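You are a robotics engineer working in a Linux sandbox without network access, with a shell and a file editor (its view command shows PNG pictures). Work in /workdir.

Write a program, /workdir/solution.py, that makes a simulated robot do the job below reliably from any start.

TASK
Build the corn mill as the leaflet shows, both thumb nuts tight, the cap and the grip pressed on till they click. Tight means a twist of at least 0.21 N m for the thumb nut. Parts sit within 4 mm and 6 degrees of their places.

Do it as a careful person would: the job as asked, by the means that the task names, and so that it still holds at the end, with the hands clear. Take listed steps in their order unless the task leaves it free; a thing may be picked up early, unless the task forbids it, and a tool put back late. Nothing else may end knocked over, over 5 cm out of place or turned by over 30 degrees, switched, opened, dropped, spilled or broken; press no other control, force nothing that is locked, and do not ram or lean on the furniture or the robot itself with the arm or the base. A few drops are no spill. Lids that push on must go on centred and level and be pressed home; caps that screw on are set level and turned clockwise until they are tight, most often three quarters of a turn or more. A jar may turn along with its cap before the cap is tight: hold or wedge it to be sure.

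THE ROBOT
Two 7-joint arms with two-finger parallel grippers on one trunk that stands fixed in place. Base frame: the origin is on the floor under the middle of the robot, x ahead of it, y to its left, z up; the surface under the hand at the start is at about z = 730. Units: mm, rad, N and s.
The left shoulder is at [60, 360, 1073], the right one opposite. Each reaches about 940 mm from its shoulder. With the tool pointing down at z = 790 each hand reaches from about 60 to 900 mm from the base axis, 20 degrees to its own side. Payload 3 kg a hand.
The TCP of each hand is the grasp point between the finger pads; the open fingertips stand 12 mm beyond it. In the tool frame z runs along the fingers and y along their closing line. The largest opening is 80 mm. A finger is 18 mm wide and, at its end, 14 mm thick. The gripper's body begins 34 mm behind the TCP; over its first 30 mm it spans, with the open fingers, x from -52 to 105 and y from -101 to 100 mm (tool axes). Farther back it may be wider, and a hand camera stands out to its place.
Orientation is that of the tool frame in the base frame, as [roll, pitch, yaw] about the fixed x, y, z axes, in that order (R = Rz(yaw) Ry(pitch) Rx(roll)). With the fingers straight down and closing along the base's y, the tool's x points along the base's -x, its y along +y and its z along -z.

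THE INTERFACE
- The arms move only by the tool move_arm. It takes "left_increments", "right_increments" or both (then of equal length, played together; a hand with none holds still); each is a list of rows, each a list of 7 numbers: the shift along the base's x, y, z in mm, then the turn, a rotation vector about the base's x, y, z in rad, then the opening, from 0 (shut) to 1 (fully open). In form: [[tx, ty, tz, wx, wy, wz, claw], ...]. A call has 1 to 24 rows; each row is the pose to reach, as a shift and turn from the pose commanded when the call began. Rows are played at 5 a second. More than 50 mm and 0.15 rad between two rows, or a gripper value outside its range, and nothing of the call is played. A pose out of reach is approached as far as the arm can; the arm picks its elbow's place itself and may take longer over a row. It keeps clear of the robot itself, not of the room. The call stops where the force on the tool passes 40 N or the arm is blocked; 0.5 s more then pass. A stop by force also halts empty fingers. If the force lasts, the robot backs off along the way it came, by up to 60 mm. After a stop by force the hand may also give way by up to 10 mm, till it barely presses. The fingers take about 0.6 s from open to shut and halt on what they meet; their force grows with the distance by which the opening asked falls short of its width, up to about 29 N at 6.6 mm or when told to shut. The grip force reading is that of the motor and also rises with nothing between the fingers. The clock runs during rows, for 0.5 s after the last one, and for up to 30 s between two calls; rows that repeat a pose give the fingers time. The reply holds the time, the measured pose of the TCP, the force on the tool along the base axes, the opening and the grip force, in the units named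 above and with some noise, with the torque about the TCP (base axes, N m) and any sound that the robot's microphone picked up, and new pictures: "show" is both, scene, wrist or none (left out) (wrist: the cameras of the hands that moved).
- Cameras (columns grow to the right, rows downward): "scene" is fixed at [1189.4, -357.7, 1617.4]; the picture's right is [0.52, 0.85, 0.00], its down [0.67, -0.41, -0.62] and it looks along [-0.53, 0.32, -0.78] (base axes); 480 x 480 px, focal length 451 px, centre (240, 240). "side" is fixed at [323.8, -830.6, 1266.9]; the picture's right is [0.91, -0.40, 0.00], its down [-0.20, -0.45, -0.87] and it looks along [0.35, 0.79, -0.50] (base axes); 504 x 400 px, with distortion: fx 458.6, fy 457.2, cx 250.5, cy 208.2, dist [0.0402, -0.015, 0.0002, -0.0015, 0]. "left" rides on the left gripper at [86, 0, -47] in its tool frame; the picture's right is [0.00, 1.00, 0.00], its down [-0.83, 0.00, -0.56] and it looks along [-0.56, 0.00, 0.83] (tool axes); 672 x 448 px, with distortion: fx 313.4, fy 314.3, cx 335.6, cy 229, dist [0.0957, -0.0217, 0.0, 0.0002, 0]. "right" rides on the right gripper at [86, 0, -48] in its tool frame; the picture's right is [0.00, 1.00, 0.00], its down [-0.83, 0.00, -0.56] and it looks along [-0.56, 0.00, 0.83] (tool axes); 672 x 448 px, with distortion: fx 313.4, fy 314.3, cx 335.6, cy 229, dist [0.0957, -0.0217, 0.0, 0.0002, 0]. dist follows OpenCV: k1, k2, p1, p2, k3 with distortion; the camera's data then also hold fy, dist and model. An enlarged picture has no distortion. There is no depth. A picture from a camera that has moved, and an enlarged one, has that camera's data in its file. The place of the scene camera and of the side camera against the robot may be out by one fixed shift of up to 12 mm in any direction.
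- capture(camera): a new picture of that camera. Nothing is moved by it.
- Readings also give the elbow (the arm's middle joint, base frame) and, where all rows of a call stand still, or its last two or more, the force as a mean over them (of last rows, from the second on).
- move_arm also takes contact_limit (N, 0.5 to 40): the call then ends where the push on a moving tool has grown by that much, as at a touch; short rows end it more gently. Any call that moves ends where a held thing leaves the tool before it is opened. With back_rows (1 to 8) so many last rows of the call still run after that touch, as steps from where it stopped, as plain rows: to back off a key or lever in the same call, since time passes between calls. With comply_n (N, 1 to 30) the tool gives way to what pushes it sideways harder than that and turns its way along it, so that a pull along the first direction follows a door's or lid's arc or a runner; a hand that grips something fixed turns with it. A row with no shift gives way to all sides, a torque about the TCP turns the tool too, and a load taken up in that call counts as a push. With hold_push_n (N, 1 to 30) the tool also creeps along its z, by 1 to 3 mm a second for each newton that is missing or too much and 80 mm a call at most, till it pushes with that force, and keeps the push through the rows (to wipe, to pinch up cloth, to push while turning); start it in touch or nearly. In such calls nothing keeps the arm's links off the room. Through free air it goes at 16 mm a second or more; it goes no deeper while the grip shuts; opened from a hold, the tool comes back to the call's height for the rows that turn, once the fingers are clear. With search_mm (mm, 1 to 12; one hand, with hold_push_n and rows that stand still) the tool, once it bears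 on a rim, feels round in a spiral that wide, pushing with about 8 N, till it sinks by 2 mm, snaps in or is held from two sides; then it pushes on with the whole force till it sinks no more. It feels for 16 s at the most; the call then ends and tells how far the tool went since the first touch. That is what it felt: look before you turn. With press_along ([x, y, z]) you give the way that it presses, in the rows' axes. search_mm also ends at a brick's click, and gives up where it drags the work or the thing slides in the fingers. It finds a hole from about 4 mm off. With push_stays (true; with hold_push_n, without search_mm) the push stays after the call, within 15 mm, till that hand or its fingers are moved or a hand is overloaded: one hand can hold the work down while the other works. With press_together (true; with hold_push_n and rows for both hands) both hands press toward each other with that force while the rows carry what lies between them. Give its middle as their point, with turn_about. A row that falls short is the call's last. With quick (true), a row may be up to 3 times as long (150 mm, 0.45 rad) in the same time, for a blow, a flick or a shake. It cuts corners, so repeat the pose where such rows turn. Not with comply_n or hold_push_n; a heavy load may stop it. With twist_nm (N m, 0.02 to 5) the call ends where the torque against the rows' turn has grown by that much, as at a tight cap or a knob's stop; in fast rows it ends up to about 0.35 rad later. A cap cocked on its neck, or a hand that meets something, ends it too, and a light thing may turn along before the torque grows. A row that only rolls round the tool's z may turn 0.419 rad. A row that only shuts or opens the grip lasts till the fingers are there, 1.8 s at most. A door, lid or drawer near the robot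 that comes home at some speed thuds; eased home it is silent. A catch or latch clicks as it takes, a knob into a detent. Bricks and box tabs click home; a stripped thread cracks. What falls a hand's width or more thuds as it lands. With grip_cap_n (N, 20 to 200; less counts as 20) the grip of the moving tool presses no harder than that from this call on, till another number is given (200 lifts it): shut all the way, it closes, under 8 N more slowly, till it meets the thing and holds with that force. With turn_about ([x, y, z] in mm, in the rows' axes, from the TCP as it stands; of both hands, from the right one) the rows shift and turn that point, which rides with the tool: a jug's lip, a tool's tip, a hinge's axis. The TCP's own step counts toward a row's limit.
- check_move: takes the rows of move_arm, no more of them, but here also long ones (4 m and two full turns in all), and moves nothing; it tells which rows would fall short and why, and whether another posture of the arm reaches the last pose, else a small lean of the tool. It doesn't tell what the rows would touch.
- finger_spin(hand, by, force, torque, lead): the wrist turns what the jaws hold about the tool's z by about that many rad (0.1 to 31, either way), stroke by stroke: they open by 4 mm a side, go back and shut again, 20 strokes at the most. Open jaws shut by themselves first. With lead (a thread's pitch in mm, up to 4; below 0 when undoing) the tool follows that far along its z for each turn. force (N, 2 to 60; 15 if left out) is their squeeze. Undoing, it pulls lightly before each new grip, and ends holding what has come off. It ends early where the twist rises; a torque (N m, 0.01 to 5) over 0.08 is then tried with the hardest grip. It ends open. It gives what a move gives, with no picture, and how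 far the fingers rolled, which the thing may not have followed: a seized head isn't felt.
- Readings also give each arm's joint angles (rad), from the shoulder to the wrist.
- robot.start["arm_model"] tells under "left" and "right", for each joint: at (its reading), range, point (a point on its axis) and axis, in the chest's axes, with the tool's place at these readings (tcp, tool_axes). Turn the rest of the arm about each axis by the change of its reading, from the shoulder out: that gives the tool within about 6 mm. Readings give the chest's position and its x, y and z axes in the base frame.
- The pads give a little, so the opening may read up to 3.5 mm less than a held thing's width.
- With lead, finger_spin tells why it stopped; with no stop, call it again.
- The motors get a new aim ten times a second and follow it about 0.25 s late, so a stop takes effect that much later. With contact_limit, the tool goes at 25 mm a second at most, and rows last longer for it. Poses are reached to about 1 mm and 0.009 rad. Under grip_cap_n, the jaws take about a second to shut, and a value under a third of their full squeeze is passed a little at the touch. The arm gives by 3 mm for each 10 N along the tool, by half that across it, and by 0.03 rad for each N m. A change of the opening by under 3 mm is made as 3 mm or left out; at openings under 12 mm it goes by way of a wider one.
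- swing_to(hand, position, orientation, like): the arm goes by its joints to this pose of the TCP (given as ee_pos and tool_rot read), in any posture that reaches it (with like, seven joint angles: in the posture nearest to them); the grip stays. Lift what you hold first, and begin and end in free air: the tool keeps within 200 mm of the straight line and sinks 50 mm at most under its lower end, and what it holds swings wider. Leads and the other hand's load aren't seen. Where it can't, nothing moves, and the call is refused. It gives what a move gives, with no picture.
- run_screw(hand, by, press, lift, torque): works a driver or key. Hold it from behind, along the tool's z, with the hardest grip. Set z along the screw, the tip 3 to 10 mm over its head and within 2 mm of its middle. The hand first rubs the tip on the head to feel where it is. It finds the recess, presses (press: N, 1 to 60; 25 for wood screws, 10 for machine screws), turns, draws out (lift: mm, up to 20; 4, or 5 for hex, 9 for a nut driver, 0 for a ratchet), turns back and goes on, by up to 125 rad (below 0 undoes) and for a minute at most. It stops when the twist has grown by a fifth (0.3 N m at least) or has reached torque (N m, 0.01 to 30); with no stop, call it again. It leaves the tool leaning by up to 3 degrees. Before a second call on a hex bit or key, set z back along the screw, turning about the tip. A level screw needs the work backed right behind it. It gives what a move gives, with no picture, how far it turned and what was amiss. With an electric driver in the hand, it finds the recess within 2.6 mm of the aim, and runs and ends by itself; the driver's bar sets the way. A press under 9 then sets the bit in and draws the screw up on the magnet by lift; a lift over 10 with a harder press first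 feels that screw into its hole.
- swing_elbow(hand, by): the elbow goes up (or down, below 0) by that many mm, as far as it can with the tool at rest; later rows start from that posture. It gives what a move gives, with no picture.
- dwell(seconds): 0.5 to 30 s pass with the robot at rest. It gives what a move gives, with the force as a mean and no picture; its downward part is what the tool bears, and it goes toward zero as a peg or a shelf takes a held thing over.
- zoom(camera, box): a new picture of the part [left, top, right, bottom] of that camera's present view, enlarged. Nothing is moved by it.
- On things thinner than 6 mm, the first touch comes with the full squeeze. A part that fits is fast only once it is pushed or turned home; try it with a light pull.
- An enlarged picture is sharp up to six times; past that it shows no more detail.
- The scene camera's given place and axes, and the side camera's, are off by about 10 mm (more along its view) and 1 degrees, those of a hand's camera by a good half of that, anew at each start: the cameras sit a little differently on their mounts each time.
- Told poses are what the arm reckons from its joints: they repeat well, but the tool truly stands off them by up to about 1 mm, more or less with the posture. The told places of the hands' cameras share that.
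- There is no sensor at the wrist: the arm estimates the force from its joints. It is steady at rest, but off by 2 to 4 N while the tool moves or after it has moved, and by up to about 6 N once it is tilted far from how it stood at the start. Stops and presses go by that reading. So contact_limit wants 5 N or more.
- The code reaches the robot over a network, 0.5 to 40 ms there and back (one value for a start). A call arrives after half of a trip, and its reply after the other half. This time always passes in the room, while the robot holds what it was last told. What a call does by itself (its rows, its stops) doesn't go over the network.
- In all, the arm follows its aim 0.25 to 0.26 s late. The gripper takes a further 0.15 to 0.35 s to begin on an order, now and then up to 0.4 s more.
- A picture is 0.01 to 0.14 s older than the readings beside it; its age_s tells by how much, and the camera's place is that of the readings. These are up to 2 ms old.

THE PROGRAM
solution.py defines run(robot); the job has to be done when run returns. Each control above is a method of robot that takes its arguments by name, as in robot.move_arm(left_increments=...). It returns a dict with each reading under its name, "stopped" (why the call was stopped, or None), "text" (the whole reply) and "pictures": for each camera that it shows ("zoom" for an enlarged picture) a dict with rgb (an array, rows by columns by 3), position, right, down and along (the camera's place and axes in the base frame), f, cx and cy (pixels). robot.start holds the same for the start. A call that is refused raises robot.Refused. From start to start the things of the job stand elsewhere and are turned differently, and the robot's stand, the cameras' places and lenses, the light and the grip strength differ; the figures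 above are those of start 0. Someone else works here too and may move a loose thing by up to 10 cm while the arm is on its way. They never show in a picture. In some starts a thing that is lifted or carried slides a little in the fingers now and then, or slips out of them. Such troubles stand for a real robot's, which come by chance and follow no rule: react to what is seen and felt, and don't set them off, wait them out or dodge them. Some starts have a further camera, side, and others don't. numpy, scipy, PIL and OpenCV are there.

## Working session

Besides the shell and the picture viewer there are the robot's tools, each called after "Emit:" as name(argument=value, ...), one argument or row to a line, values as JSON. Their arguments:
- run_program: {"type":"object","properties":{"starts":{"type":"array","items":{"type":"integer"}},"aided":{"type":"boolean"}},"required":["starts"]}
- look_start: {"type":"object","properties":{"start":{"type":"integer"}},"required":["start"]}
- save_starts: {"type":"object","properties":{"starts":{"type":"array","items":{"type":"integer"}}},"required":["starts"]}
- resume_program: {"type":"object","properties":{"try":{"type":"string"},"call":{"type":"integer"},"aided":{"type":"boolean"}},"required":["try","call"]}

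Start 0 reads:
time: 0.0
left_ee_pos: [634.9, 246.3, 1044.1]
left_tool_rot: [3.141, 0.0, -3.141]
left_ft_force: [0.0, 0.0, 0.0]
left_torque: [0.0, 0.0, 0.0]
left_finger_gap: 80.1
left_gripper_force: 0.0
left_joint angles: [0.11, 0.138, 0.089, 1.963, -0.014, 1.04, 0.204]
left_elbow: [183.8, 338.9, 1375.0]
right_ee_pos: [653.4, -244.5, 1031.8]
right_tool_rot: [-3.14, 0.0, 3.14]
right_ft_force: [0.0, 0.0, 0.0]
right_torque: [0.0, 0.0, 0.0]
right_finger_gap: 80.1
right_gripper_force: 0.1
right_joint angles: [0.112, 0.206, 0.086, 1.906, -0.021, 1.031, 0.208]
right_elbow: [203.0, -337.0, 1366.1]
chest position: [-0.0, -0.1, 1073.0]
chest axes: [[1.0, -0.0002, 0.0], [0.0002, 1.0, 0.0], [0.0, 0.0, 1.0]]
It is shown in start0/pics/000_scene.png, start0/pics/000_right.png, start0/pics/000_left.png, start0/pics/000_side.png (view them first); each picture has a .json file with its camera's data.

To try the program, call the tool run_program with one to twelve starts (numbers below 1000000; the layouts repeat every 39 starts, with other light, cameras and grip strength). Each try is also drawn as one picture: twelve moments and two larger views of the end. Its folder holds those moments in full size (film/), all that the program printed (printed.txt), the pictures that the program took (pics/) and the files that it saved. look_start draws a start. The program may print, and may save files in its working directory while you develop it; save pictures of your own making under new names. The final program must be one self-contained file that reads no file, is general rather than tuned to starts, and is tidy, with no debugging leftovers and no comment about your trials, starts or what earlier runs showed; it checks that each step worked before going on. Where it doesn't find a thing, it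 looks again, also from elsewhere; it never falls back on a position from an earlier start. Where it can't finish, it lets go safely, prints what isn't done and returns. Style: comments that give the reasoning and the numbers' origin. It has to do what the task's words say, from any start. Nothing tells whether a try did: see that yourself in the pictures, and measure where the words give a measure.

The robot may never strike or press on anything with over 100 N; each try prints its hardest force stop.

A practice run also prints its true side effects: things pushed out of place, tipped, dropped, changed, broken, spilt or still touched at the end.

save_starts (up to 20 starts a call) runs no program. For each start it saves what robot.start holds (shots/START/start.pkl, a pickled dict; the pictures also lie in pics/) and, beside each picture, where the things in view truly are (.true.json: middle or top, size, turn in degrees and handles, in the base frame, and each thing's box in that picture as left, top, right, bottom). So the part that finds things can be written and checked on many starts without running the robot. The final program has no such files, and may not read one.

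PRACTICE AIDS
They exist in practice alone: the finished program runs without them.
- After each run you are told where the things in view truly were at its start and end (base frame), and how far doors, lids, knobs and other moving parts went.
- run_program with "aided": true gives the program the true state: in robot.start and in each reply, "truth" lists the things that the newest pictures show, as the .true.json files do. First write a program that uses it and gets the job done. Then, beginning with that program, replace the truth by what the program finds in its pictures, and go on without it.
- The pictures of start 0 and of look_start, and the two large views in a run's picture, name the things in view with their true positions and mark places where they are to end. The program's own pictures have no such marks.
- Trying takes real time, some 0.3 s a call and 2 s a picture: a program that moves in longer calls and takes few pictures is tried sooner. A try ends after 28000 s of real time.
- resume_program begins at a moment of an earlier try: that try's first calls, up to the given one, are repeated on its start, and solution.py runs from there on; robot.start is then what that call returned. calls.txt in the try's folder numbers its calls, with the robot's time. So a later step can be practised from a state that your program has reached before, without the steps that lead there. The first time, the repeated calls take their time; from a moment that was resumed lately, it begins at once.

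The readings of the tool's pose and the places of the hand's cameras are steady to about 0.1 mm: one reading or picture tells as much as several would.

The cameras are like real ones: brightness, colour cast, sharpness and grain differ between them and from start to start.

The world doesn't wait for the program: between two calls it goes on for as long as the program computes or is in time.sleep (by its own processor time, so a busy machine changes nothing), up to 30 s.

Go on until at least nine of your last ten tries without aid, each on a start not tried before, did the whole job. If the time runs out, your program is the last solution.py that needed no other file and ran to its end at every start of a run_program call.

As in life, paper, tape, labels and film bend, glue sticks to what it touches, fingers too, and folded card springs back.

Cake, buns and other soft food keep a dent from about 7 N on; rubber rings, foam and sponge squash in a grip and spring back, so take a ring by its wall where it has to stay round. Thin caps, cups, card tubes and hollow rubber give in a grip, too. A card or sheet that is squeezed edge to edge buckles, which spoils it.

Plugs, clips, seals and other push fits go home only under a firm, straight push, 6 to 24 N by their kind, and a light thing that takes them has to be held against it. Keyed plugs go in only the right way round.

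```bash
cd /workdir; ls -laR . | head -60; for f in start0/pics/*.json; do echo $f; cat $f; echo; done; nproc; free -g; python3 -c "import cv2, scipy, numpy; print(cv2.__version__, scipy.__version__, numpy.__version__)"
```

```text
.:
total 16
drwxr-xr-x  4 agent agent 4096 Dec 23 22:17 .
drwxr-xr-x 22 root  root  4096 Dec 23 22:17 ..
drwxr-xr-x  2 agent agent 4096 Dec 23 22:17 pics
drwxr-xr-x  3 agent agent 4096 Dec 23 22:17 start0

./pics:
total 8
drwxr-xr-x 2 agent agent 4096 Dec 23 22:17 .
drwxr-xr-x 4 agent agent 4096 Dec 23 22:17 ..

./start0:
total 12
drwxr-xr-x 3 agent agent 4096 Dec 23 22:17 .
drwxr-xr-x 4 agent agent 4096 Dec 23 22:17 ..
drwxr-xr-x 2 agent agent 4096 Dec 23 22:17 pics

./start0/pics:
total 1488
drwxr-xr-x 2 agent agent   4096 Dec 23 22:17 .
drwxr-xr-x 3 agent agent   4096 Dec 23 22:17 ..
-rw-r--r-- 1 agent agent    269 Jan  1  1970 000_left.json
-rw-r--r-- 1 agent agent 427500 Jan  1  1970 000_left.png
-rw-r--r-- 1 agent agent    271 Jan  1  1970 000_right.json
-rw-r--r-- 1 agent agent 424350 Jan  1  1970 000_right.png
-rw-r--r-- 1 agent agent    195 Jan  1  1970 000_scene.json
-rw-r--r-- 1 agent agent 360696 Jan  1  1970 000_scene.png
-rw-r--r-- 1 agent agent    274 Jan  1  1970 000_side.json
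-rw-r--r-- 1 agent agent 278363 Jan  1  1970 000_side.png
start0/pics/000_left.json
{"position": [549.6, 246.6, 1092.2], "right": [0.0011, 1.0, -0.0005], "down": [0.8264, -0.0006, 0.5632], "along": [0.5632, -0.001, -0.8264], "f": 313.4, "cx": 335.6, "cy": 229.0, "fy": 314.3, "dist": [0.0957, -0.0217, 0.0, 0.0002, 0], "model": "radial", "age_s": 0.046}
start0/pics/000_right.json
{"position": [568.3, -243.8, 1078.5], "right": [0.0026, 1.0, -0.0017], "down": [0.8268, -0.0013, 0.5625], "along": [0.5624, -0.0029, -0.8268], "f": 313.4, "cx": 335.6, "cy": 229.0, "fy": 314.3, "dist": [0.0957, -0.0217, 0.0, 0.0002, 0], "model": "radial", "age_s": 0.031}
start0/pics/000_scene.json
{"position": [1189.4, -357.7, 1617.4], "right": [0.521, 0.8536, 0.0], "down": [0.6692, -0.4085, -0.6207], "along": [-0.5298, 0.3234, -0.784], "f": 450.7, "cx": 240.0, "cy": 240.0, "age_s": 0.096}
start0/pics/000_side.json
{"position": [323.8, -830.6, 1266.9], "right": [0.9147, -0.4042, 0.0], "down": [-0.2004, -0.4534, -0.8685], "along": [0.351, 0.7944, -0.4957], "f": 458.6, "cx": 250.5, "cy": 208.2, "fy": 457.2, "dist": [0.0402, -0.015, 0.0002, -0.0015, 0], "model": "radial", "age_s": 0.081}
2
               total        used        free      shared  buff/cache   available
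Mem:               3           0           3           0           0           3
Swap:              0           0           0
4.12.0 1.16.1 2.3.5
```

View /workdir/start0/pics/000_scene.png

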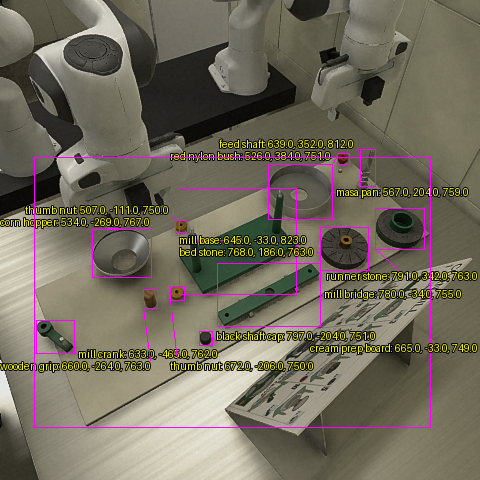

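View /workdir/start0/pics/000_right.png

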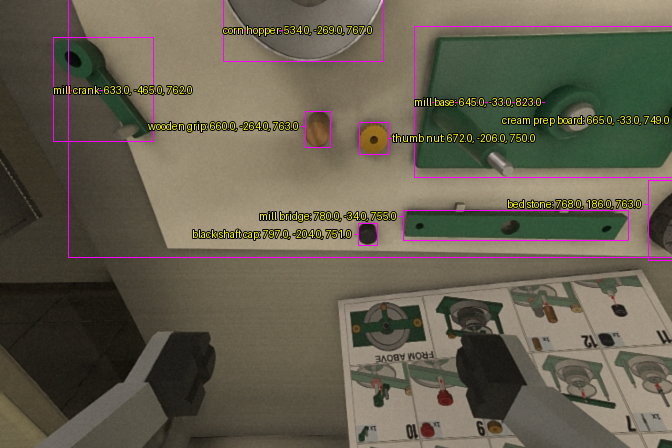

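View /workdir/start0/pics/000_left.png

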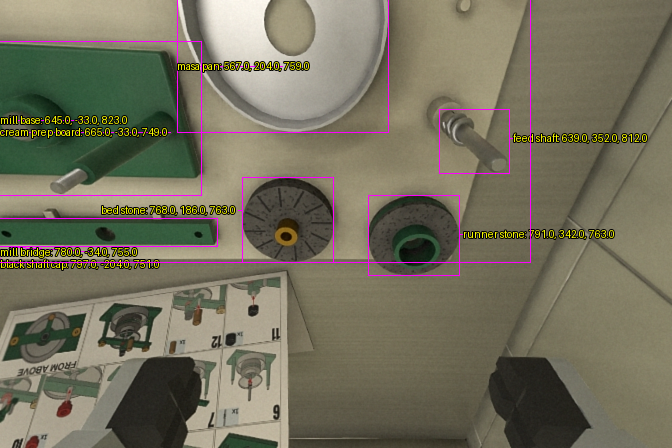

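View /workdir/start0/pics/000_side.png

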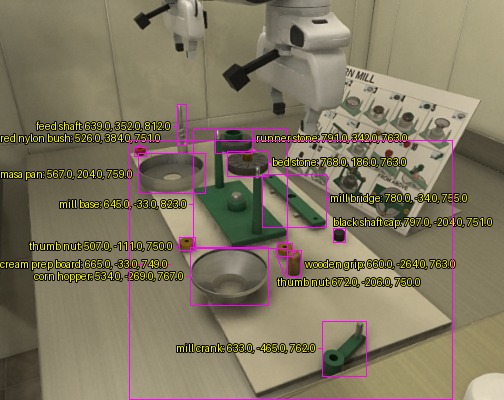

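Emit:
save_starts(
  starts=[0,1,2,3,4,5,6,7,8,9,10,11,12,13,14,15,16,17,18,19],
)

```text
shots/0: start.pkl, pics/000_scene.true.json, pics/000_right.true.json, pics/000_left.true.json, pics/000_side.true.json
shots/1: start.pkl, pics/000_scene.true.json, pics/000_right.true.json, pics/000_left.true.json, pics/000_side.true.json
shots/2: start.pkl, pics/000_scene.true.json, pics/000_right.true.json, pics/000_left.true.json, pics/000_side.true.json
shots/3: start.pkl, pics/000_scene.true.json, pics/000_right.true.json, pics/000_left.true.json, pics/000_side.true.json
shots/4: start.pkl, pics/000_scene.true.json, pics/000_right.true.json, pics/000_left.true.json, pics/000_side.true.json
shots/5: start.pkl, pics/000_scene.true.json, pics/000_right.true.json, pics/000_left.true.json, pics/000_side.true.json
shots/6: start.pkl, pics/000_scene.true.json, pics/000_right.true.json, pics/000_left.true.json, pics/000_side.true.json
shots/7: start.pkl, pics/000_scene.true.json, pics/000_right.true.json, pics/000_left.true.json, pics/000_side.true.json
shots/8: start.pkl, pics/000_scene.true.json, pics/000_right.true.json, pics/000_left.true.json, pics/000_side.true.json
shots/9: start.pkl, pics/000_scene.true.json, pics/000_right.true.json, pics/000_left.true.json, pics/000_side.true.json
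shots/10: start.pkl, pics/000_scene.true.json, pics/000_right.true.json, pics/000_left.true.json, pics/000_side.true.json
shots/11: start.pkl, pics/000_scene.true.json, pics/000_right.true.json, pics/000_left.true.json, pics/000_side.true.json
shots/12: start.pkl, pics/000_scene.true.json, pics/000_right.true.json, pics/000_left.true.json, pics/000_side.true.json
shots/13: start.pkl, pics/000_scene.true.json, pics/000_right.true.json, pics/000_left.true.json, pics/000_side.true.json
shots/14: start.pkl, pics/000_scene.true.json, pics/000_right.true.json, pics/000_left.true.json, pics/000_side.true.json
shots/15: start.pkl, pics/000_scene.true.json, pics/000_right.true.json, pics/000_left.true.json, pics/000_side.true.json
shots/16: start.pkl, pics/000_scene.true.json, pics/000_right.true.json, pics/000_left.true.json, pics/000_side.true.json
shots/17: start.pkl, pics/000_scene.true.json, pics/000_right.true.json, pics/000_left.true.json, pics/000_side.true.json
shots/18: start.pkl, pics/000_scene.true.json, pics/000_right.true.json, pics/000_left.true.json, pics/000_side.true.json
shots/19: start.pkl, pics/000_scene.true.json, pics/000_right.true.json, pics/000_left.true.json, pics/000_side.true.json
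```

```bash
cd /workdir; ls -R shots | head -40; ls pics | head; cat shots/0/pics/*scene.true.json 2>/dev/null | head -150
```

```text
shots:
0
1
10
11
12
13
14
15
16
17
18
19
2
3
4
5
6
7
8
9

shots/0:
pics
start.pkl

shots/0/pics:
000_left.json
000_left.png
000_left.true.json
000_right.json
000_right.png
000_right.true.json
000_scene.json
000_scene.png
000_scene.true.json
000_side.json
000_side.png
000_side.true.json

{"time_s": 0.0, "things": [{"name": "mill base", "centre": [645.0, -33.0, 823.0], "size": [250.0, 120.0, 162.0], "yaw": -91.0, "tilt": 0, "foot_top_z": [742.0, 904.0], "box": [179, 188, 296, 294]}, {"name": "masa pan", "centre": [567.0, 204.0, 759.0], "size": [164.0, 164.0, 34.0], "yaw": -102.0, "tilt": 0, "foot_top_z": [742.0, 776.0], "box": [268, 164, 332, 219]}, {"name": "bed stone", "centre": [768.0, 186.0, 763.0], "size": [110.0, 110.0, 42.0], "yaw": -91.0, "tilt": 0, "foot_top_z": [742.0, 784.0], "box": [320, 227, 368, 270]}, {"name": "runner stone", "centre": [791.0, 342.0, 763.0], "size": [110.0, 110.0, 42.0], "yaw": -35.0, "tilt": 0, "foot_top_z": [742.0, 784.0], "box": [375, 208, 424, 249]}, {"name": "corn hopper", "centre": [534.0, -269.0, 767.0], "size": [129.0, 129.0, 50.0], "yaw": 23.0, "tilt": 0, "foot_top_z": [742.0, 792.0], "box": [92, 229, 151, 277]}, {"name": "feed shaft", "centre": [639.0, 352.0, 812.0], "size": [22.0, 22.0, 141.0], "yaw": -91.0, "tilt": 0, "foot_top_z": [742.0, 883.0], "box": [360, 149, 375, 186]}, {"name": "mill bridge", "centre": [780.0, -34.0, 755.0], "size": [248.0, 32.0, 10.0], "yaw": -91.0, "tilt": 0, "foot_top_z": [750.0, 760.0], "box": [217, 263, 320, 326]}, {"name": "red nylon bush", "centre": [526.0, 384.0, 751.0], "size": [31.0, 31.0, 19.0], "yaw": -42.0, "tilt": 0, "foot_top_z": [742.0, 761.0], "box": [337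, 153, 349, 164]}, {"name": "mill crank", "centre": [633.0, -465.0, 762.0], "size": [29.0, 88.0, 40.0], "yaw": 112.0, "tilt": 0, "foot_top_z": [742.0, 782.0], "box": [36, 320, 74, 353]}, {"name": "thumb nut", "centre": [672.0, -206.0, 750.0], "size": [29.0, 29.0, 16.0], "yaw": -45.0, "tilt": 0, "foot_top_z": [742.0, 758.0], "box": [170, 286, 184, 300]}, {"name": "thumb nut", "centre": [507.0, -111.0, 750.0], "size": [29.0, 29.0, 16.0], "yaw": -36.0, "tilt": 0, "foot_top_z": [742.0, 758.0], "box": [175, 220, 187, 232]}, {"name": "black shaft cap", "centre": [797.0, -204.0, 751.0], "size": [24.0, 24.0, 18.0], "yaw": -105.0, "tilt": 0, "foot_top_z": [742.0, 760.0], "box": [199, 331, 212, 345]}, {"name": "wooden grip", "centre": [660.0, -264.0, 763.0], "size": [24.0, 24.0, 42.0], "yaw": -100.0, "tilt": 0, "foot_top_z": [742.0, 784.0], "box": [143, 289, 157, 308]}, {"name": "cream prep board", "centre": [665.0, -33.0, 749.0], "size": [880.0, 340.0, 38.0], "yaw": -91.0, "tilt": 0, "foot_top_z": [730.0, 768.0], "box": [34, 157, 430, 427]}]}
```

Emit:
save_starts(
  starts=[20,21,22,23,24,25,26,27,28,29,30,31,32,33,34,35,36,37,38],
)

```text
shots/20: start.pkl, pics/000_scene.true.json, pics/000_right.true.json, pics/000_left.true.json, pics/000_side.true.json
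shots/21: start.pkl, pics/000_scene.true.json, pics/000_right.true.json, pics/000_left.true.json, pics/000_side.true.json
shots/22: start.pkl, pics/000_scene.true.json, pics/000_right.true.json, pics/000_left.true.json, pics/000_side.true.json
shots/23: start.pkl, pics/000_scene.true.json, pics/000_right.true.json, pics/000_left.true.json, pics/000_side.true.json
shots/24: start.pkl, pics/000_scene.true.json, pics/000_right.true.json, pics/000_left.true.json, pics/000_side.true.json
shots/25: start.pkl, pics/000_scene.true.json, pics/000_right.true.json, pics/000_left.true.json, pics/000_side.true.json
shots/26: start.pkl, pics/000_scene.true.json, pics/000_right.true.json, pics/000_left.true.json, pics/000_side.true.json
shots/27: start.pkl, pics/000_scene.true.json, pics/000_right.true.json, pics/000_left.true.json, pics/000_side.true.json
shots/28: start.pkl, pics/000_scene.true.json, pics/000_right.true.json, pics/000_left.true.json, pics/000_side.true.json
shots/29: start.pkl, pics/000_scene.true.json, pics/000_right.true.json, pics/000_left.true.json, pics/000_side.true.json
shots/30: start.pkl, pics/000_scene.true.json, pics/000_right.true.json, pics/000_left.true.json, pics/000_side.true.json
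shots/31: start.pkl, pics/000_scene.true.json, pics/000_right.true.json, pics/000_left.true.json, pics/000_side.true.json
shots/32: start.pkl, pics/000_scene.true.json, pics/000_right.true.json, pics/000_left.true.json, pics/000_side.true.json
shots/33: start.pkl, pics/000_scene.true.json, pics/000_right.true.json, pics/000_left.true.json, pics/000_side.true.json
shots/34: start.pkl, pics/000_scene.true.json, pics/000_right.true.json, pics/000_left.true.json, pics/000_side.true.json
shots/35: start.pkl, pics/000_scene.true.json, pics/000_right.true.json, pics/000_left.true.json, pics/000_side.true.json
shots/36: start.pkl, pics/000_scene.true.json, pics/000_right.true.json, pics/000_left.true.json, pics/000_side.true.json
shots/37: start.pkl, pics/000_scene.true.json, pics/000_right.true.json, pics/000_left.true.json, pics/000_side.true.json
shots/38: start.pkl, pics/000_scene.true.json, pics/000_right.true.json, pics/000_left.true.json, pics/000_side.true.json
```

```bash
cd /workdir; python3 -c "
import pickle
s=pickle.load(open('shots/0/start.pkl','rb'))
for k,v in s.items():
    if k=='pictures':
        for c,p in v.items(): print(c,{a:(b if a!='rgb' else b.shape) for a,b in p.items()})
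    else: print(k,':',v)
"
```

```text
stopped : None
text : time: 0.0
left_ee_pos: [634.9, 246.3, 1044.1]
left_tool_rot: [3.141, 0.0, -3.141]
left_ft_force: [0.0, 0.0, 0.0]
left_torque: [0.0, 0.0, 0.0]
left_finger_gap: 80.1
left_gripper_force: 0.0
left_joint angles: [0.11, 0.138, 0.089, 1.963, -0.014, 1.04, 0.204]
left_elbow: [183.8, 338.9, 1375.0]
right_ee_pos: [653.4, -244.5, 1031.8]
right_tool_rot: [-3.14, 0.0, 3.14]
right_ft_force: [0.0, 0.0, 0.0]
right_torque: [0.0, 0.0, 0.0]
right_finger_gap: 80.1
right_gripper_force: 0.1
right_joint angles: [0.112, 0.206, 0.086, 1.906, -0.021, 1.031, 0.208]
right_elbow: [203.0, -337.0, 1366.1]
chest position: [-0.0, -0.1, 1073.0]
chest axes: [[1.0, -0.0002, 0.0], [0.0002, 1.0, 0.0], [0.0, 0.0, 1.0]]
time : 0.0
left_ee_pos : [634.9, 246.3, 1044.1]
left_tool_rot : [3.141, 0.0, -3.141]
left_ft_force : [0.0, 0.0, 0.0]
left_torque : [0.0, 0.0, 0.0]
left_finger_gap : 80.1
left_gripper_force : 0.0
left_joint angles : [0.11, 0.138, 0.089, 1.963, -0.014, 1.04, 0.204]
left_elbow : [183.8, 338.9, 1375.0]
right_ee_pos : [653.4, -244.5, 1031.8]
right_tool_rot : [-3.14, 0.0, 3.14]
right_ft_force : [0.0, 0.0, 0.0]
right_torque : [0.0, 0.0, 0.0]
right_finger_gap : 80.1
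right_gripper_force : 0.1
right_joint angles : [0.112, 0.206, 0.086, 1.906, -0.021, 1.031, 0.208]
right_elbow : [203.0, -337.0, 1366.1]
chest position : [-0.0, -0.1, 1073.0]
chest axes : [[1.0, -0.0002, 0.0], [0.0002, 1.0, 0.0], [0.0, 0.0, 1.0]]
scene {'position': array([1189.4, -357.7, 1617.4]), 'right': array([0.521 , 0.8536, 0.    ]), 'down': array([ 0.6692, -0.4085, -0.6207]), 'along': array([-0.5298,  0.3234, -0.784 ]), 'f': 450.7, 'cx': 240.0, 'cy': 240.0, 'age_s': 0.096, 'rgb': (480, 480, 3)}
right {'position': array([ 568.3, -243.8, 1078.5]), 'right': array([ 0.0026,  1.    , -0.0017]), 'down': array([ 0.8268, -0.0013,  0.5625]), 'along': array([ 0.5624, -0.0029, -0.8268]), 'f': 313.4, 'cx': 335.6, 'cy': 229.0, 'fy': 314.3, 'dist': array([ 0.0957, -0.0217,  0.    ,  0.0002,  0.    ]), 'model': 'radial', 'age_s': 0.031, 'rgb': (448, 672, 3)}
left {'position': array([ 549.6,  246.6, 1092.2]), 'right': array([ 1.1e-03,  1.0e+00, -5.0e-04]), 'down': array([ 8.264e-01, -6.000e-04,  5.632e-01]), 'along': array([ 0.5632, -0.001 , -0.8264]), 'f': 313.4, 'cx': 335.6, 'cy': 229.0, 'fy': 314.3, 'dist': array([ 0.0957, -0.0217,  0.    ,  0.0002,  0.    ]), 'model': 'radial', 'age_s': 0.046, 'rgb': (448, 672, 3)}
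side {'position': array([ 323.8, -830.6, 1266.9]), 'right': array([ 0.9147, -0.4042,  0.    ]), 'down': array([-0.2004, -0.4534, -0.8685]), 'along': array([ 0.351 ,  0.7944, -0.4957]), 'f': 458.6, 'cx': 250.5, 'cy': 208.2, 'fy': 457.2, 'dist': array([ 0.0402, -0.015 ,  0.0002, -0.0015,  0.    ]), 'model': 'radial', 'age_s': 0.081, 'rgb': (400, 504, 3)}
arm_model : {'left': {'at': [0.10996, 0.13875, 0.08814, 1.96419, -0.01414, 1.03934, 0.20455], 'range': [[-2.86234, 2.86234], [-1.72788, 1.72788], [-2.86234, 2.86234], [0.10472, 3.03687], [-2.86234, 2.86234], [-0.57596, 3.12414], [-3.64774, 2.07694]], 'point': [[60.0, 360.0, 0.0], [60.0, 360.0, 0.0], [103.4, 355.2, 313.0], [183.5, 339.0, 301.6], [548.8, 264.5, 178.1], [548.8, 264.5, 178.1], [635.0, 246.6, 71.1]], 'axis': [[0.0, 0.0, -1.0], [0.1098, 0.994, 0.0], [-0.1374, 0.0152, -0.9904], [0.1961, 0.9805, -0.0122], [-0.844, 0.1751, 0.5069], [0.2031, 0.9792, 0.0], [0.0002, 0.0, 1.0]], 'slides': [False, False, False, False, False, False, False], 'tcp': [634.9, 246.6, -29.0], 'tool_axes': [[-1.0, 0.0, 0.0002], [0.0, 1.0, 0.0], [-0.0002, 0.0, -1.0]]}, 'right': {'at': [0.11205, 0.20595, 0.0857, 1.9059, -0.02129, 1.03149, 0.20822], 'range': [[-2.86234, 2.86234], [-1.72788, 1.72788], [-2.86234, 2.86234], [0.10472, 3.03687], [-2.86234, 2.86234], [-0.57596, 3.12414], [-3.64774, 2.07694]], 'point': [[60.0, -360.0, 0.0], [60.0, -360.0, 0.0], [124.2, -352.8, 309.3], [203.4, -336.8, 292.5], [567.6, -262.2, 165.8], [567.6, -262.2, 165.8], [653.6, -244.3, 58.7]], 'axis': [[0.0, 0.0, 1.0], [-0.1118, 0.9937, 0.0], [0.2031, 0.0228, 0.9789], [-0.1946, 0.9807, 0.0175], [0.8394, 0.1758, -0.5142], [-0.2054, 0.9787, -0.0007], [-0.0007, -0.0009, -1.0]], 'slides': [False, False, False, False, False, False, False], 'tcp': [653.5, -244.3, -41.3], 'tool_axes':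 [[-1.0, 0.0013, 0.0007], [0.0013, 1.0, -0.0009], [-0.0007, -0.0009, -1.0]]}}
```

```bash
cd /workdir; cat > tools_m.py <<'E'
import json,glob,pickle,numpy as np,cv2
def truth(s):
    out={}
    T=[]
    for f in glob.glob(f'shots/{s}/pics/*.true.json'):
        for t in json.load(open(f))['things']:
            k=(t['name'],tuple(t['centre']))
            if k not in out: out[k]=t
    return list(out.values())
def montage(ims,cols,path,scale=1):
    h=max(i.shape[0] for i in ims);w=max(i.shape[1] for i in ims)
    rows=(len(ims)+cols-1)//cols
    M=np.zeros((rows*h,cols*w,3),np.uint8)
    for k,i in enumerate(ims):
        M[k//cols*h:k//cols*h+i.shape[0],k%cols*w:k%cols*w+i.shape[1]]=i
    if scale!=1: M=cv2.resize(M,None,fx=scale,fy=scale,interpolation=cv2.INTER_AREA if scale<1 else cv2.INTER_CUBIC)
    cv2.imwrite(path,M)
E
python3 -c "
from tools_m import *
import collections
D=collections.defaultdict(list)
for s in range(39):
    for t in truth(s): D[t['name']].append((s,*t['centre'],t['yaw'],*t['size'],*t['foot_top_z']))
for n,v in D.items():
    v=np.array(v); print(n,len(v),'min',v.min(0)[1:],'\n    max',v.max(0)[1:])
for s in range(39):
    print(s,' '.join('%s(%d,%d,%d)'%(t['name'].split()[-1][:4],*t['centre'][:2],t['yaw']) for t in sorted(truth(s),key=lambda t:t['name'])))
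montage([cv2.imread(f'shots/{s}/pics/000_scene.png') for s in range(12)],4,'m1.png')
"
```

```text
Traceback (most recent call last):
  File "<string>", line 6, in <module>
    for t in truth(s): D[t['name']].append((s,*t['centre'],t['yaw'],*t['size'],*t['foot_top_z']))
                                                           ~^^^^^^^
KeyError: 'yaw'
```

View /workdir/m1.png

```text
The path /workdir/m1.png does not exist. Please provide a valid path.
```

```bash
cd /workdir; python3 -c "
from tools_m import *
import collections
D=collections.defaultdict(list)
for s in range(39):
    for t in truth(s):
        if 'yaw' not in t: print(s,t); continue
        D[t['name']].append((s,*t['centre'],t['yaw'],*t['size'],*t['foot_top_z']))
np.set_printoptions(suppress=True,linewidth=200)
for n,v in D.items():
    v=np.array(v); print(n,len(v),'min',v.min(0)[1:],'\n    max',v.max(0)[1:])
for s in range(39):
    print(s,' '.join('%s(%d,%d,%d)'%(t['name'].split()[-1][:4],*t['centre'][:2],t.get('yaw',0)) for t in sorted(truth(s),key=lambda t:t['name'])))
montage([cv2.imread(f'shots/{s}/pics/000_scene.png') for s in range(12)],4,'m1.png')
"
```

```text
22 {'name': 'dial', 'centre': [590.0, -710.0, 948.0], 'moves': 'turns', 'axis': [0.0, 0.0, -1.0], 'pivot': [590.0, -710.0, 939.0], 'now': 0.0, 'shut_open': [0.0, 355.0], 'box': [465, 280, 518, 320]}
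26 {'name': 'dial', 'centre': [540.0, -660.0, 948.0], 'moves': 'turns', 'axis': [0.0, 0.0, -1.0], 'pivot': [540.0, -660.0, 939.0], 'now': 0.0, 'shut_open': [0.0, 355.0]}
mill base 39 min [ 581.  -34.  823. -105.  250.  120.  162.  742.  904.] 
    max [700. 125. 823. 107. 250. 120. 162. 742. 904.]
masa pan 39 min [ 473.  204.  759. -173.  164.  164.   34.  742.  776.] 
    max [650. 370. 759. 177. 164. 164.  34. 742. 776.]
bed stone 39 min [ 709.  183.  763. -179.  110.  110.   42.  742.  784.] 
    max [820. 345. 763. 156. 110. 110.  42. 742. 784.]
runner stone 39 min [ 677.  332.  761. -168.  110.  110.   42.  725.  784.] 
    max [862. 520. 763. 177. 110. 110.  42. 742. 800.]
corn hopper 39 min [ 436. -462.  764. -176.  129.  129.   50.  714.  792.] 
    max [751.  -8. 767. 165. 129. 129.  50. 742. 814.]
feed shaft 39 min [590. 352. 812. -91.  22.  22. 141. 742. 883.] 
    max [690. 510. 812. -90.  22.  22. 141. 742. 883.]
mill bridge 39 min [735. -34. 755. -91. 248.  32.  10. 750. 760.] 
    max [835. 125. 755. -90. 248.  32.  10. 750. 760.]
red nylon bush 39 min [ 406.  256.  739. -173.   31.   31.   19.  728.  749.] 
    max [594. 496. 751. 158.  31.  31.  19. 742. 761.]
mill crank 39 min [ 480. -478.  758. -179.   29.   88.   40.  728.  782.] 
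    max [844. -27. 763. 177.  29.  88.  40. 742. 798.]
thumb nut 78 min [ 462. -481.  743. -163.   29.   29.   16.  722.  758.] 
    max [899. 101. 750. 179.  29.  29.  16. 742. 765.]
black shaft cap 39 min [ 604. -241.  751. -159.   24.   24.   18.  742.  760.] 
    max [835.  26. 751. 159.  24.  24.  18. 742. 760.]
wooden grip 39 min [ 409. -499.  742. -179.   24.   24.   42.  725.  756.] 
    max [877. -15. 763. 173.  24.  24.  42. 742. 784.]
cream prep board 38 min [620. -33. 749. -91. 880. 340.  38. 730. 768.] 
    max [720. 125. 749. -90. 880. 340.  38. 730. 768.]
mill leaflet 7 min [ 906.  -95.  863. -102.  420.  193.  265.  730.  995.] 
    max [990.  58. 863. -83. 420. 193. 265. 730. 995.]
kitchen scale 1 min [ 800. -570.  909.  -86.  170.  220.   18.  900.  918.] 
    max [ 800. -570.  909.  -86.  170.  220.   18.  900.  918.]
kitchen timer 2 min [ 540. -710.  917. -100.   62.   62.   34.  900.  934.] 
    max [ 590. -660.  917. -100.   62.   62.   34.  900.  934.]
0 ston(768,186,-91) cap(797,-204,-105) hopp(534,-269,23) boar(665,-33,-91) shaf(639,352,-91) pan(567,204,-102) base(645,-33,-91) brid(780,-34,-91) cran(633,-465,112) bush(526,384,-42) ston(791,342,-35) nut(672,-206,-45) nut(507,-111,-36) grip(660,-264,-100)
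1 ston(770,195,-90) cap(777,-203,76) hopp(541,-462,157) boar(670,-25,-90) shaf(640,360,-90) pan(600,220,-90) base(623,-34,107) brid(785,-25,-90) cran(699,-419,105) bush(455,256,42) ston(782,423,7) nut(716,-225,-47) nut(701,-349,126) grip(542,-222,-96)
2 ston(720,245,-90) cap(735,-175,-90) hopp(541,-216,-77) boar(620,25,-90) shaf(590,410,-90) pan(550,270,-90) base(600,25,-90) brid(735,25,-90) cran(632,-384,162) bush(417,311,-14) ston(713,407,93) nut(680,-158,22) nut(709,-251,-7) grip(511,-15,-169)
3 ston(720,195,-90) cap(691,26,18) hopp(546,-281,83) boar(620,-25,-90) shaf(590,360,-90) pan(550,220,-90) base(600,-25,-90) brid(735,-25,-90) cran(545,-427,-179) bush(510,386,2) ston(774,420,139) nut(731,-179,-76) nut(652,-459,-94) grip(753,-330,31)
4 ston(770,195,-90) cap(817,-217,159) hopp(616,-290,14) boar(670,-25,-90) shaf(640,360,-90) pan(600,220,-90) base(650,-25,-90) brid(785,-25,-90) cran(747,-407,177) leaf(956,21,-91) bush(551,387,21) ston(832,383,174) nut(749,-182,120) nut(671,-481,175) grip(621,-430,80)
5 ston(720,195,-90) cap(735,-225,-90) hopp(535,-250,-90) boar(620,-25,-90) shaf(590,360,-90) pan(473,221,-173) base(600,-25,-90) brid(735,-25,-90) cran(480,-110,154) bush(485,353,-78) ston(762,366,-146) nut(660,-215,-90) nut(648,-362,-107) grip(770,-305,18)
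6 ston(758,183,-179) cap(775,-204,25) hopp(503,-272,124) boar(670,-25,-90) shaf(640,360,-90) pan(600,220,-90) base(650,-25,-90) brid(785,-25,-90) cran(528,-52,155) bush(489,360,46) ston(814,378,-122) nut(739,-16,84) nut(828,-341,-41) grip(723,-440,173)
7 ston(770,195,-90) cap(814,-217,-149) hopp(518,-267,163) boar(670,-25,-90) shaf(640,360,-90) pan(565,226,-110) base(650,-25,-90) brid(785,-25,-90) cran(686,-370,-164) leaf(990,14,-100) bush(472,393,52) ston(838,332,-99) nut(691,-184,-163) nut(515,-133,127) grip(602,-424,-41)
8 ston(720,195,-90) cap(735,-225,-90) hopp(437,-160,-164) boar(620,-25,-90) shaf(590,360,-90) pan(550,220,-90) base(600,-25,-90) brid(735,-25,-90) cran(650,-291,128) bush(415,304,-19) ston(741,364,-2) nut(633,-187,-134) nut(651,-457,136) grip(742,-357,101)
9 ston(720,245,-90) cap(716,-146,52) hopp(535,-200,-90) boar(620,25,-90) shaf(590,410,-90) pan(550,270,-90) base(600,25,-90) brid(735,25,-90) cran(576,-376,119) bush(471,393,156) ston(778,472,-86) nut(660,-165,-90) nut(462,-103,-9) grip(697,-380,145)
10 ston(720,245,-90) cap(685,-61,-87) hopp(591,-264,0) boar(620,25,-90) shaf(590,410,-90) pan(517,275,-26) base(600,25,-90) brid(735,25,-90) cran(534,-415,-174) bush(414,431,158) ston(737,459,177) nut(705,-171,-145) nut(754,-303,136) grip(632,-387,121)
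11 ston(770,295,-90) cap(792,-102,96) hopp(486,-100,13) boar(670,75,-90) shaf(640,460,-90) pan(502,311,-101) base(650,75,-90) brid(785,75,-90) cran(705,-333,116) bush(489,488,-120) ston(853,498,16) nut(722,-84,-45) nut(827,-249,-19) grip(726,-154,-34)
12 ston(720,345,-90) cap(731,-94,138) hopp(535,-100,-90) boar(620,125,-90) shaf(590,510,-90) scal(800,-570,-86) pan(550,370,-90) base(600,125,-90) brid(735,125,-90) cran(638,-233,85) leaf(906,-6,-90) bush(481,496,5) ston(774,470,87) nut(703,-38,14) nut(470,9,174) grip(517,-350,-179)
13 ston(720,195,-90) cap(713,-176,109) hopp(558,-238,-89) boar(620,-25,-90) shaf(590,360,-90) pan(550,220,-90) base(600,-25,-90) brid(735,-25,-90) cran(673,-421,82) bush(457,364,-124) ston(784,333,-168) nut(669,-229,127) nut(676,-366,-62) grip(496,-499,1)
14 ston(820,245,-90) cap(719,-172,58) hopp(643,-363,-97) boar(720,25,-90) shaf(690,410,-90) pan(650,270,-90) base(700,25,-90) brid(835,25,-90) cran(844,-357,60) bush(508,391,65) ston(802,433,-91) nut(774,-153,58) nut(563,-190,-103) grip(707,-257,-143)
15 ston(770,195,-90) cap(647,-188,-80) hopp(751,-431,25) boar(670,-25,-90) shaf(640,360,-90) pan(592,233,-2) base(650,-25,-90) brid(785,-25,-90) cran(553,-216,-64) bush(466,293,140) ston(837,364,40) nut(745,-200,-145) nut(622,-463,156) grip(617,-332,98)
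16 ston(770,195,-90) cap(785,-225,-90) hopp(525,-253,-64) boar(670,-25,-90) shaf(640,360,-90) pan(528,226,111) base(650,-25,-90) brid(785,-25,-90) cran(731,-345,-84) bush(586,374,20) ston(783,400,-19) nut(710,-215,-90) nut(705,-402,-94) grip(869,-304,87)
17 ston(770,195,-90) cap(809,-231,-68) hopp(504,-266,-176) boar(670,-25,-90) shaf(640,360,-90) pan(506,217,177) base(650,-25,-90) brid(785,-25,-90) cran(799,-395,-114) bush(502,370,-50) ston(747,340,-116) nut(735,-190,-92) nut(532,-150,58) grip(826,-295,20)
18 ston(720,245,-90) cap(700,-136,-21) hopp(436,-212,159) boar(620,25,-90) shaf(590,410,-90) pan(550,270,-90) base(600,25,-90) brid(735,25,-90) cran(664,-385,135) bush(484,390,-52) ston(710,438,96) nut(692,101,179) nut(651,-295,33) grip(633,-237,-120)
19 ston(720,245,-90) cap(620,-151,9) hopp(437,-168,-97) boar(620,25,-90) shaf(590,410,-90) pan(550,270,-90) base(600,25,-90) brid(735,25,-90) cran(607,-231,170) leaf(915,34,-88) bush(422,354,-153) ston(794,458,-117) nut(688,-86,-97) nut(609,-366,-67) grip(680,-243,-72)
20 ston(720,245,-90) cap(753,-164,-40) hopp(463,-191,-92) boar(620,25,-90) shaf(590,410,-90) pan(550,270,-90) base(600,25,-90) brid(735,25,-90) cran(644,-354,-59) bush(413,347,-47) ston(796,461,-152) nut(579,-157,-4) nut(740,-343,138) grip(648,-232,157)
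21 ston(720,195,-90) cap(691,-26,27) hopp(535,-250,-90) boar(620,-25,-90) shaf(590,360,-90) pan(550,220,-90) base(600,-25,-90) brid(735,-25,-90) cran(725,-383,-48) bush(428,328,-43) ston(782,420,-131) nut(654,-240,3) nut(486,-481,-1) grip(624,-418,-176)
22 ston(770,195,-90) cap(803,-241,-83) hopp(526,-260,-140) boar(670,-25,-90) dial(590,-710,0) shaf(640,360,-90) time(590,-710,-100) pan(541,210,91) base(650,-25,-90) brid(785,-25,-90) cran(656,-410,-7) bush(545,327,-10) ston(815,334,101) nut(728,-208,173) nut(536,-60,-29) grip(877,-375,-90)
23 ston(709,242,156) cap(795,-137,0) hopp(598,-266,72) boar(670,25,-90) shaf(640,410,-90) pan(526,278,9) base(650,25,-90) brid(785,25,-90) cran(532,-27,-98) bush(555,410,-90) ston(813,445,-112) nut(632,-137,28) nut(825,-300,-31) grip(715,-318,-115)
24 ston(770,245,-90) cap(803,-142,-156) hopp(611,-255,-145) shaf(640,410,-90) pan(600,270,-90) base(650,25,-90) brid(785,25,-90) cran(788,-364,-122) bush(461,328,-103) ston(739,477,-75) nut(819,-191,179) nut(758,-231,-42) grip(681,-391,32)
25 ston(720,195,-90) cap(714,-177,66) hopp(535,-250,-90) boar(620,-25,-90) shaf(590,360,-90) pan(550,220,-90) base(600,-25,-90) brid(735,-25,-90) cran(580,-428,-168) leaf(933,-95,-83) bush(478,394,121) ston(709,383,108) nut(653,-231,-113) nut(508,-123,114) grip(409,-244,92)
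26 ston(720,245,-90) cap(722,-172,-159) hopp(471,-202,-81) boar(620,25,-90) dial(540,-660,0) shaf(590,410,-90) time(540,-660,-100) pan(550,270,-90) base(600,25,-90) brid(735,25,-90) cran(536,-424,146) bush(406,299,101) ston(726,424,-60) nut(670,-188,147) nut(654,-359,131) grip(587,-200,-55)
27 ston(770,195,-90) cap(790,-195,82) hopp(552,-273,30) boar(670,-25,-90) shaf(640,360,-90) pan(600,220,-90) base(650,-25,-90) brid(785,-25,-90) cran(615,-478,42) bush(506,340,152) ston(746,412,-27) nut(710,-215,-90) nut(753,-367,-64) grip(702,-307,-100)
28 ston(760,277,-173) cap(797,-114,56) hopp(594,-213,-82) boar(670,75,-90) shaf(640,460,-90) pan(600,320,-90) base(650,75,-90) brid(785,75,-90) cran(786,-315,13) bush(471,481,127) ston(812,455,-152) nut(737,-93,-87) nut(539,-24,-8) grip(746,-156,32)
29 ston(820,295,-90) cap(805,-109,7) hopp(635,-150,-90) boar(720,75,-90) shaf(690,460,-90) pan(595,316,-92) base(700,75,-90) brid(835,75,-90) cran(728,-274,84) bush(529,448,-173) ston(824,520,40) nut(735,-132,-57) nut(734,-360,101) grip(516,-149,-89)
30 ston(720,195,-90) cap(604,-231,46) hopp(568,-420,-162) boar(620,-25,-90) shaf(590,360,-90) pan(550,220,-90) base(600,-25,-90) brid(735,-25,-90) cran(777,-375,131) bush(467,366,-49) ston(677,385,176) nut(660,-215,-90) nut(471,-155,-108) grip(706,-431,-70)
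31 ston(767,284,-91) cap(773,-101,-150) hopp(577,-158,-91) boar(665,66,-91) shaf(639,451,-91) pan(538,326,-104) base(645,66,-91) brid(780,64,-91) cran(613,-289,-87) bush(590,474,-164) ston(845,502,-48) nut(677,-142,116) nut(732,-257,51) grip(816,-250,103)
32 ston(720,195,-90) cap(741,-194,113) hopp(503,-251,165) boar(620,-25,-90) shaf(590,360,-90) pan(530,210,177) base(600,-25,-90) brid(735,-25,-90) cran(737,-414,-65) bush(411,375,143) ston(782,347,-160) nut(648,-207,-59) nut(751,-247,-40) grip(641,-421,-1)
33 ston(720,195,-90) cap(621,-238,-96) hopp(519,-248,3) boar(620,-25,-90) shaf(590,360,-90) pan(550,220,-90) base(581,-15,-78) brid(735,-25,-90) cran(721,-386,159) leaf(947,19,-102) bush(475,383,117) ston(798,350,-23) nut(683,-229,43) nut(546,-438,-95) grip(648,-383,-137)
34 ston(820,245,-90) cap(835,-175,-90) hopp(651,-218,75) boar(720,25,-90) shaf(690,410,-90) pan(565,280,-168) base(700,25,-90) brid(835,25,-90) cran(664,-416,152) bush(594,436,112) ston(862,398,-78) nut(779,-155,136) nut(899,-307,-48) grip(552,-108,71)
35 ston(770,245,-90) cap(802,-150,139) hopp(585,-200,-90) boar(670,25,-90) shaf(640,410,-90) pan(600,270,-90) base(650,25,-90) brid(785,25,-90) cran(784,-326,122) bush(471,326,-120) ston(834,391,124) nut(692,-155,111) nut(516,-104,5) grip(649,-313,-133)
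36 ston(720,245,-90) cap(767,-140,145) hopp(438,-8,-103) boar(620,25,-90) shaf(590,410,-90) pan(550,270,-90) base(600,25,-90) brid(735,25,-90) cran(791,-313,-93) bush(545,401,-144) ston(750,407,33) nut(638,-140,134) nut(684,-297,171) grip(607,-397,-149)
37 ston(770,245,-90) cap(827,-117,-83) hopp(585,-200,-90) boar(670,25,-90) shaf(640,410,-90) pan(602,260,94) base(650,25,-90) brid(785,25,-90) cran(636,-332,-78) bush(584,416,-24) ston(774,473,23) nut(741,-162,8) nut(668,-391,68) grip(461,-206,-86)
38 ston(720,245,-90) cap(713,-180,-63) hopp(535,-200,-90) boar(620,25,-90) shaf(590,410,-90) pan(550,270,-90) base(588,35,-105) brid(735,25,-90) cran(806,-330,32) leaf(934,58,-84) bush(413,325,-158) ston(733,419,41) nut(660,-165,-90) nut(765,-239,-85) grip(708,-354,-69)
```

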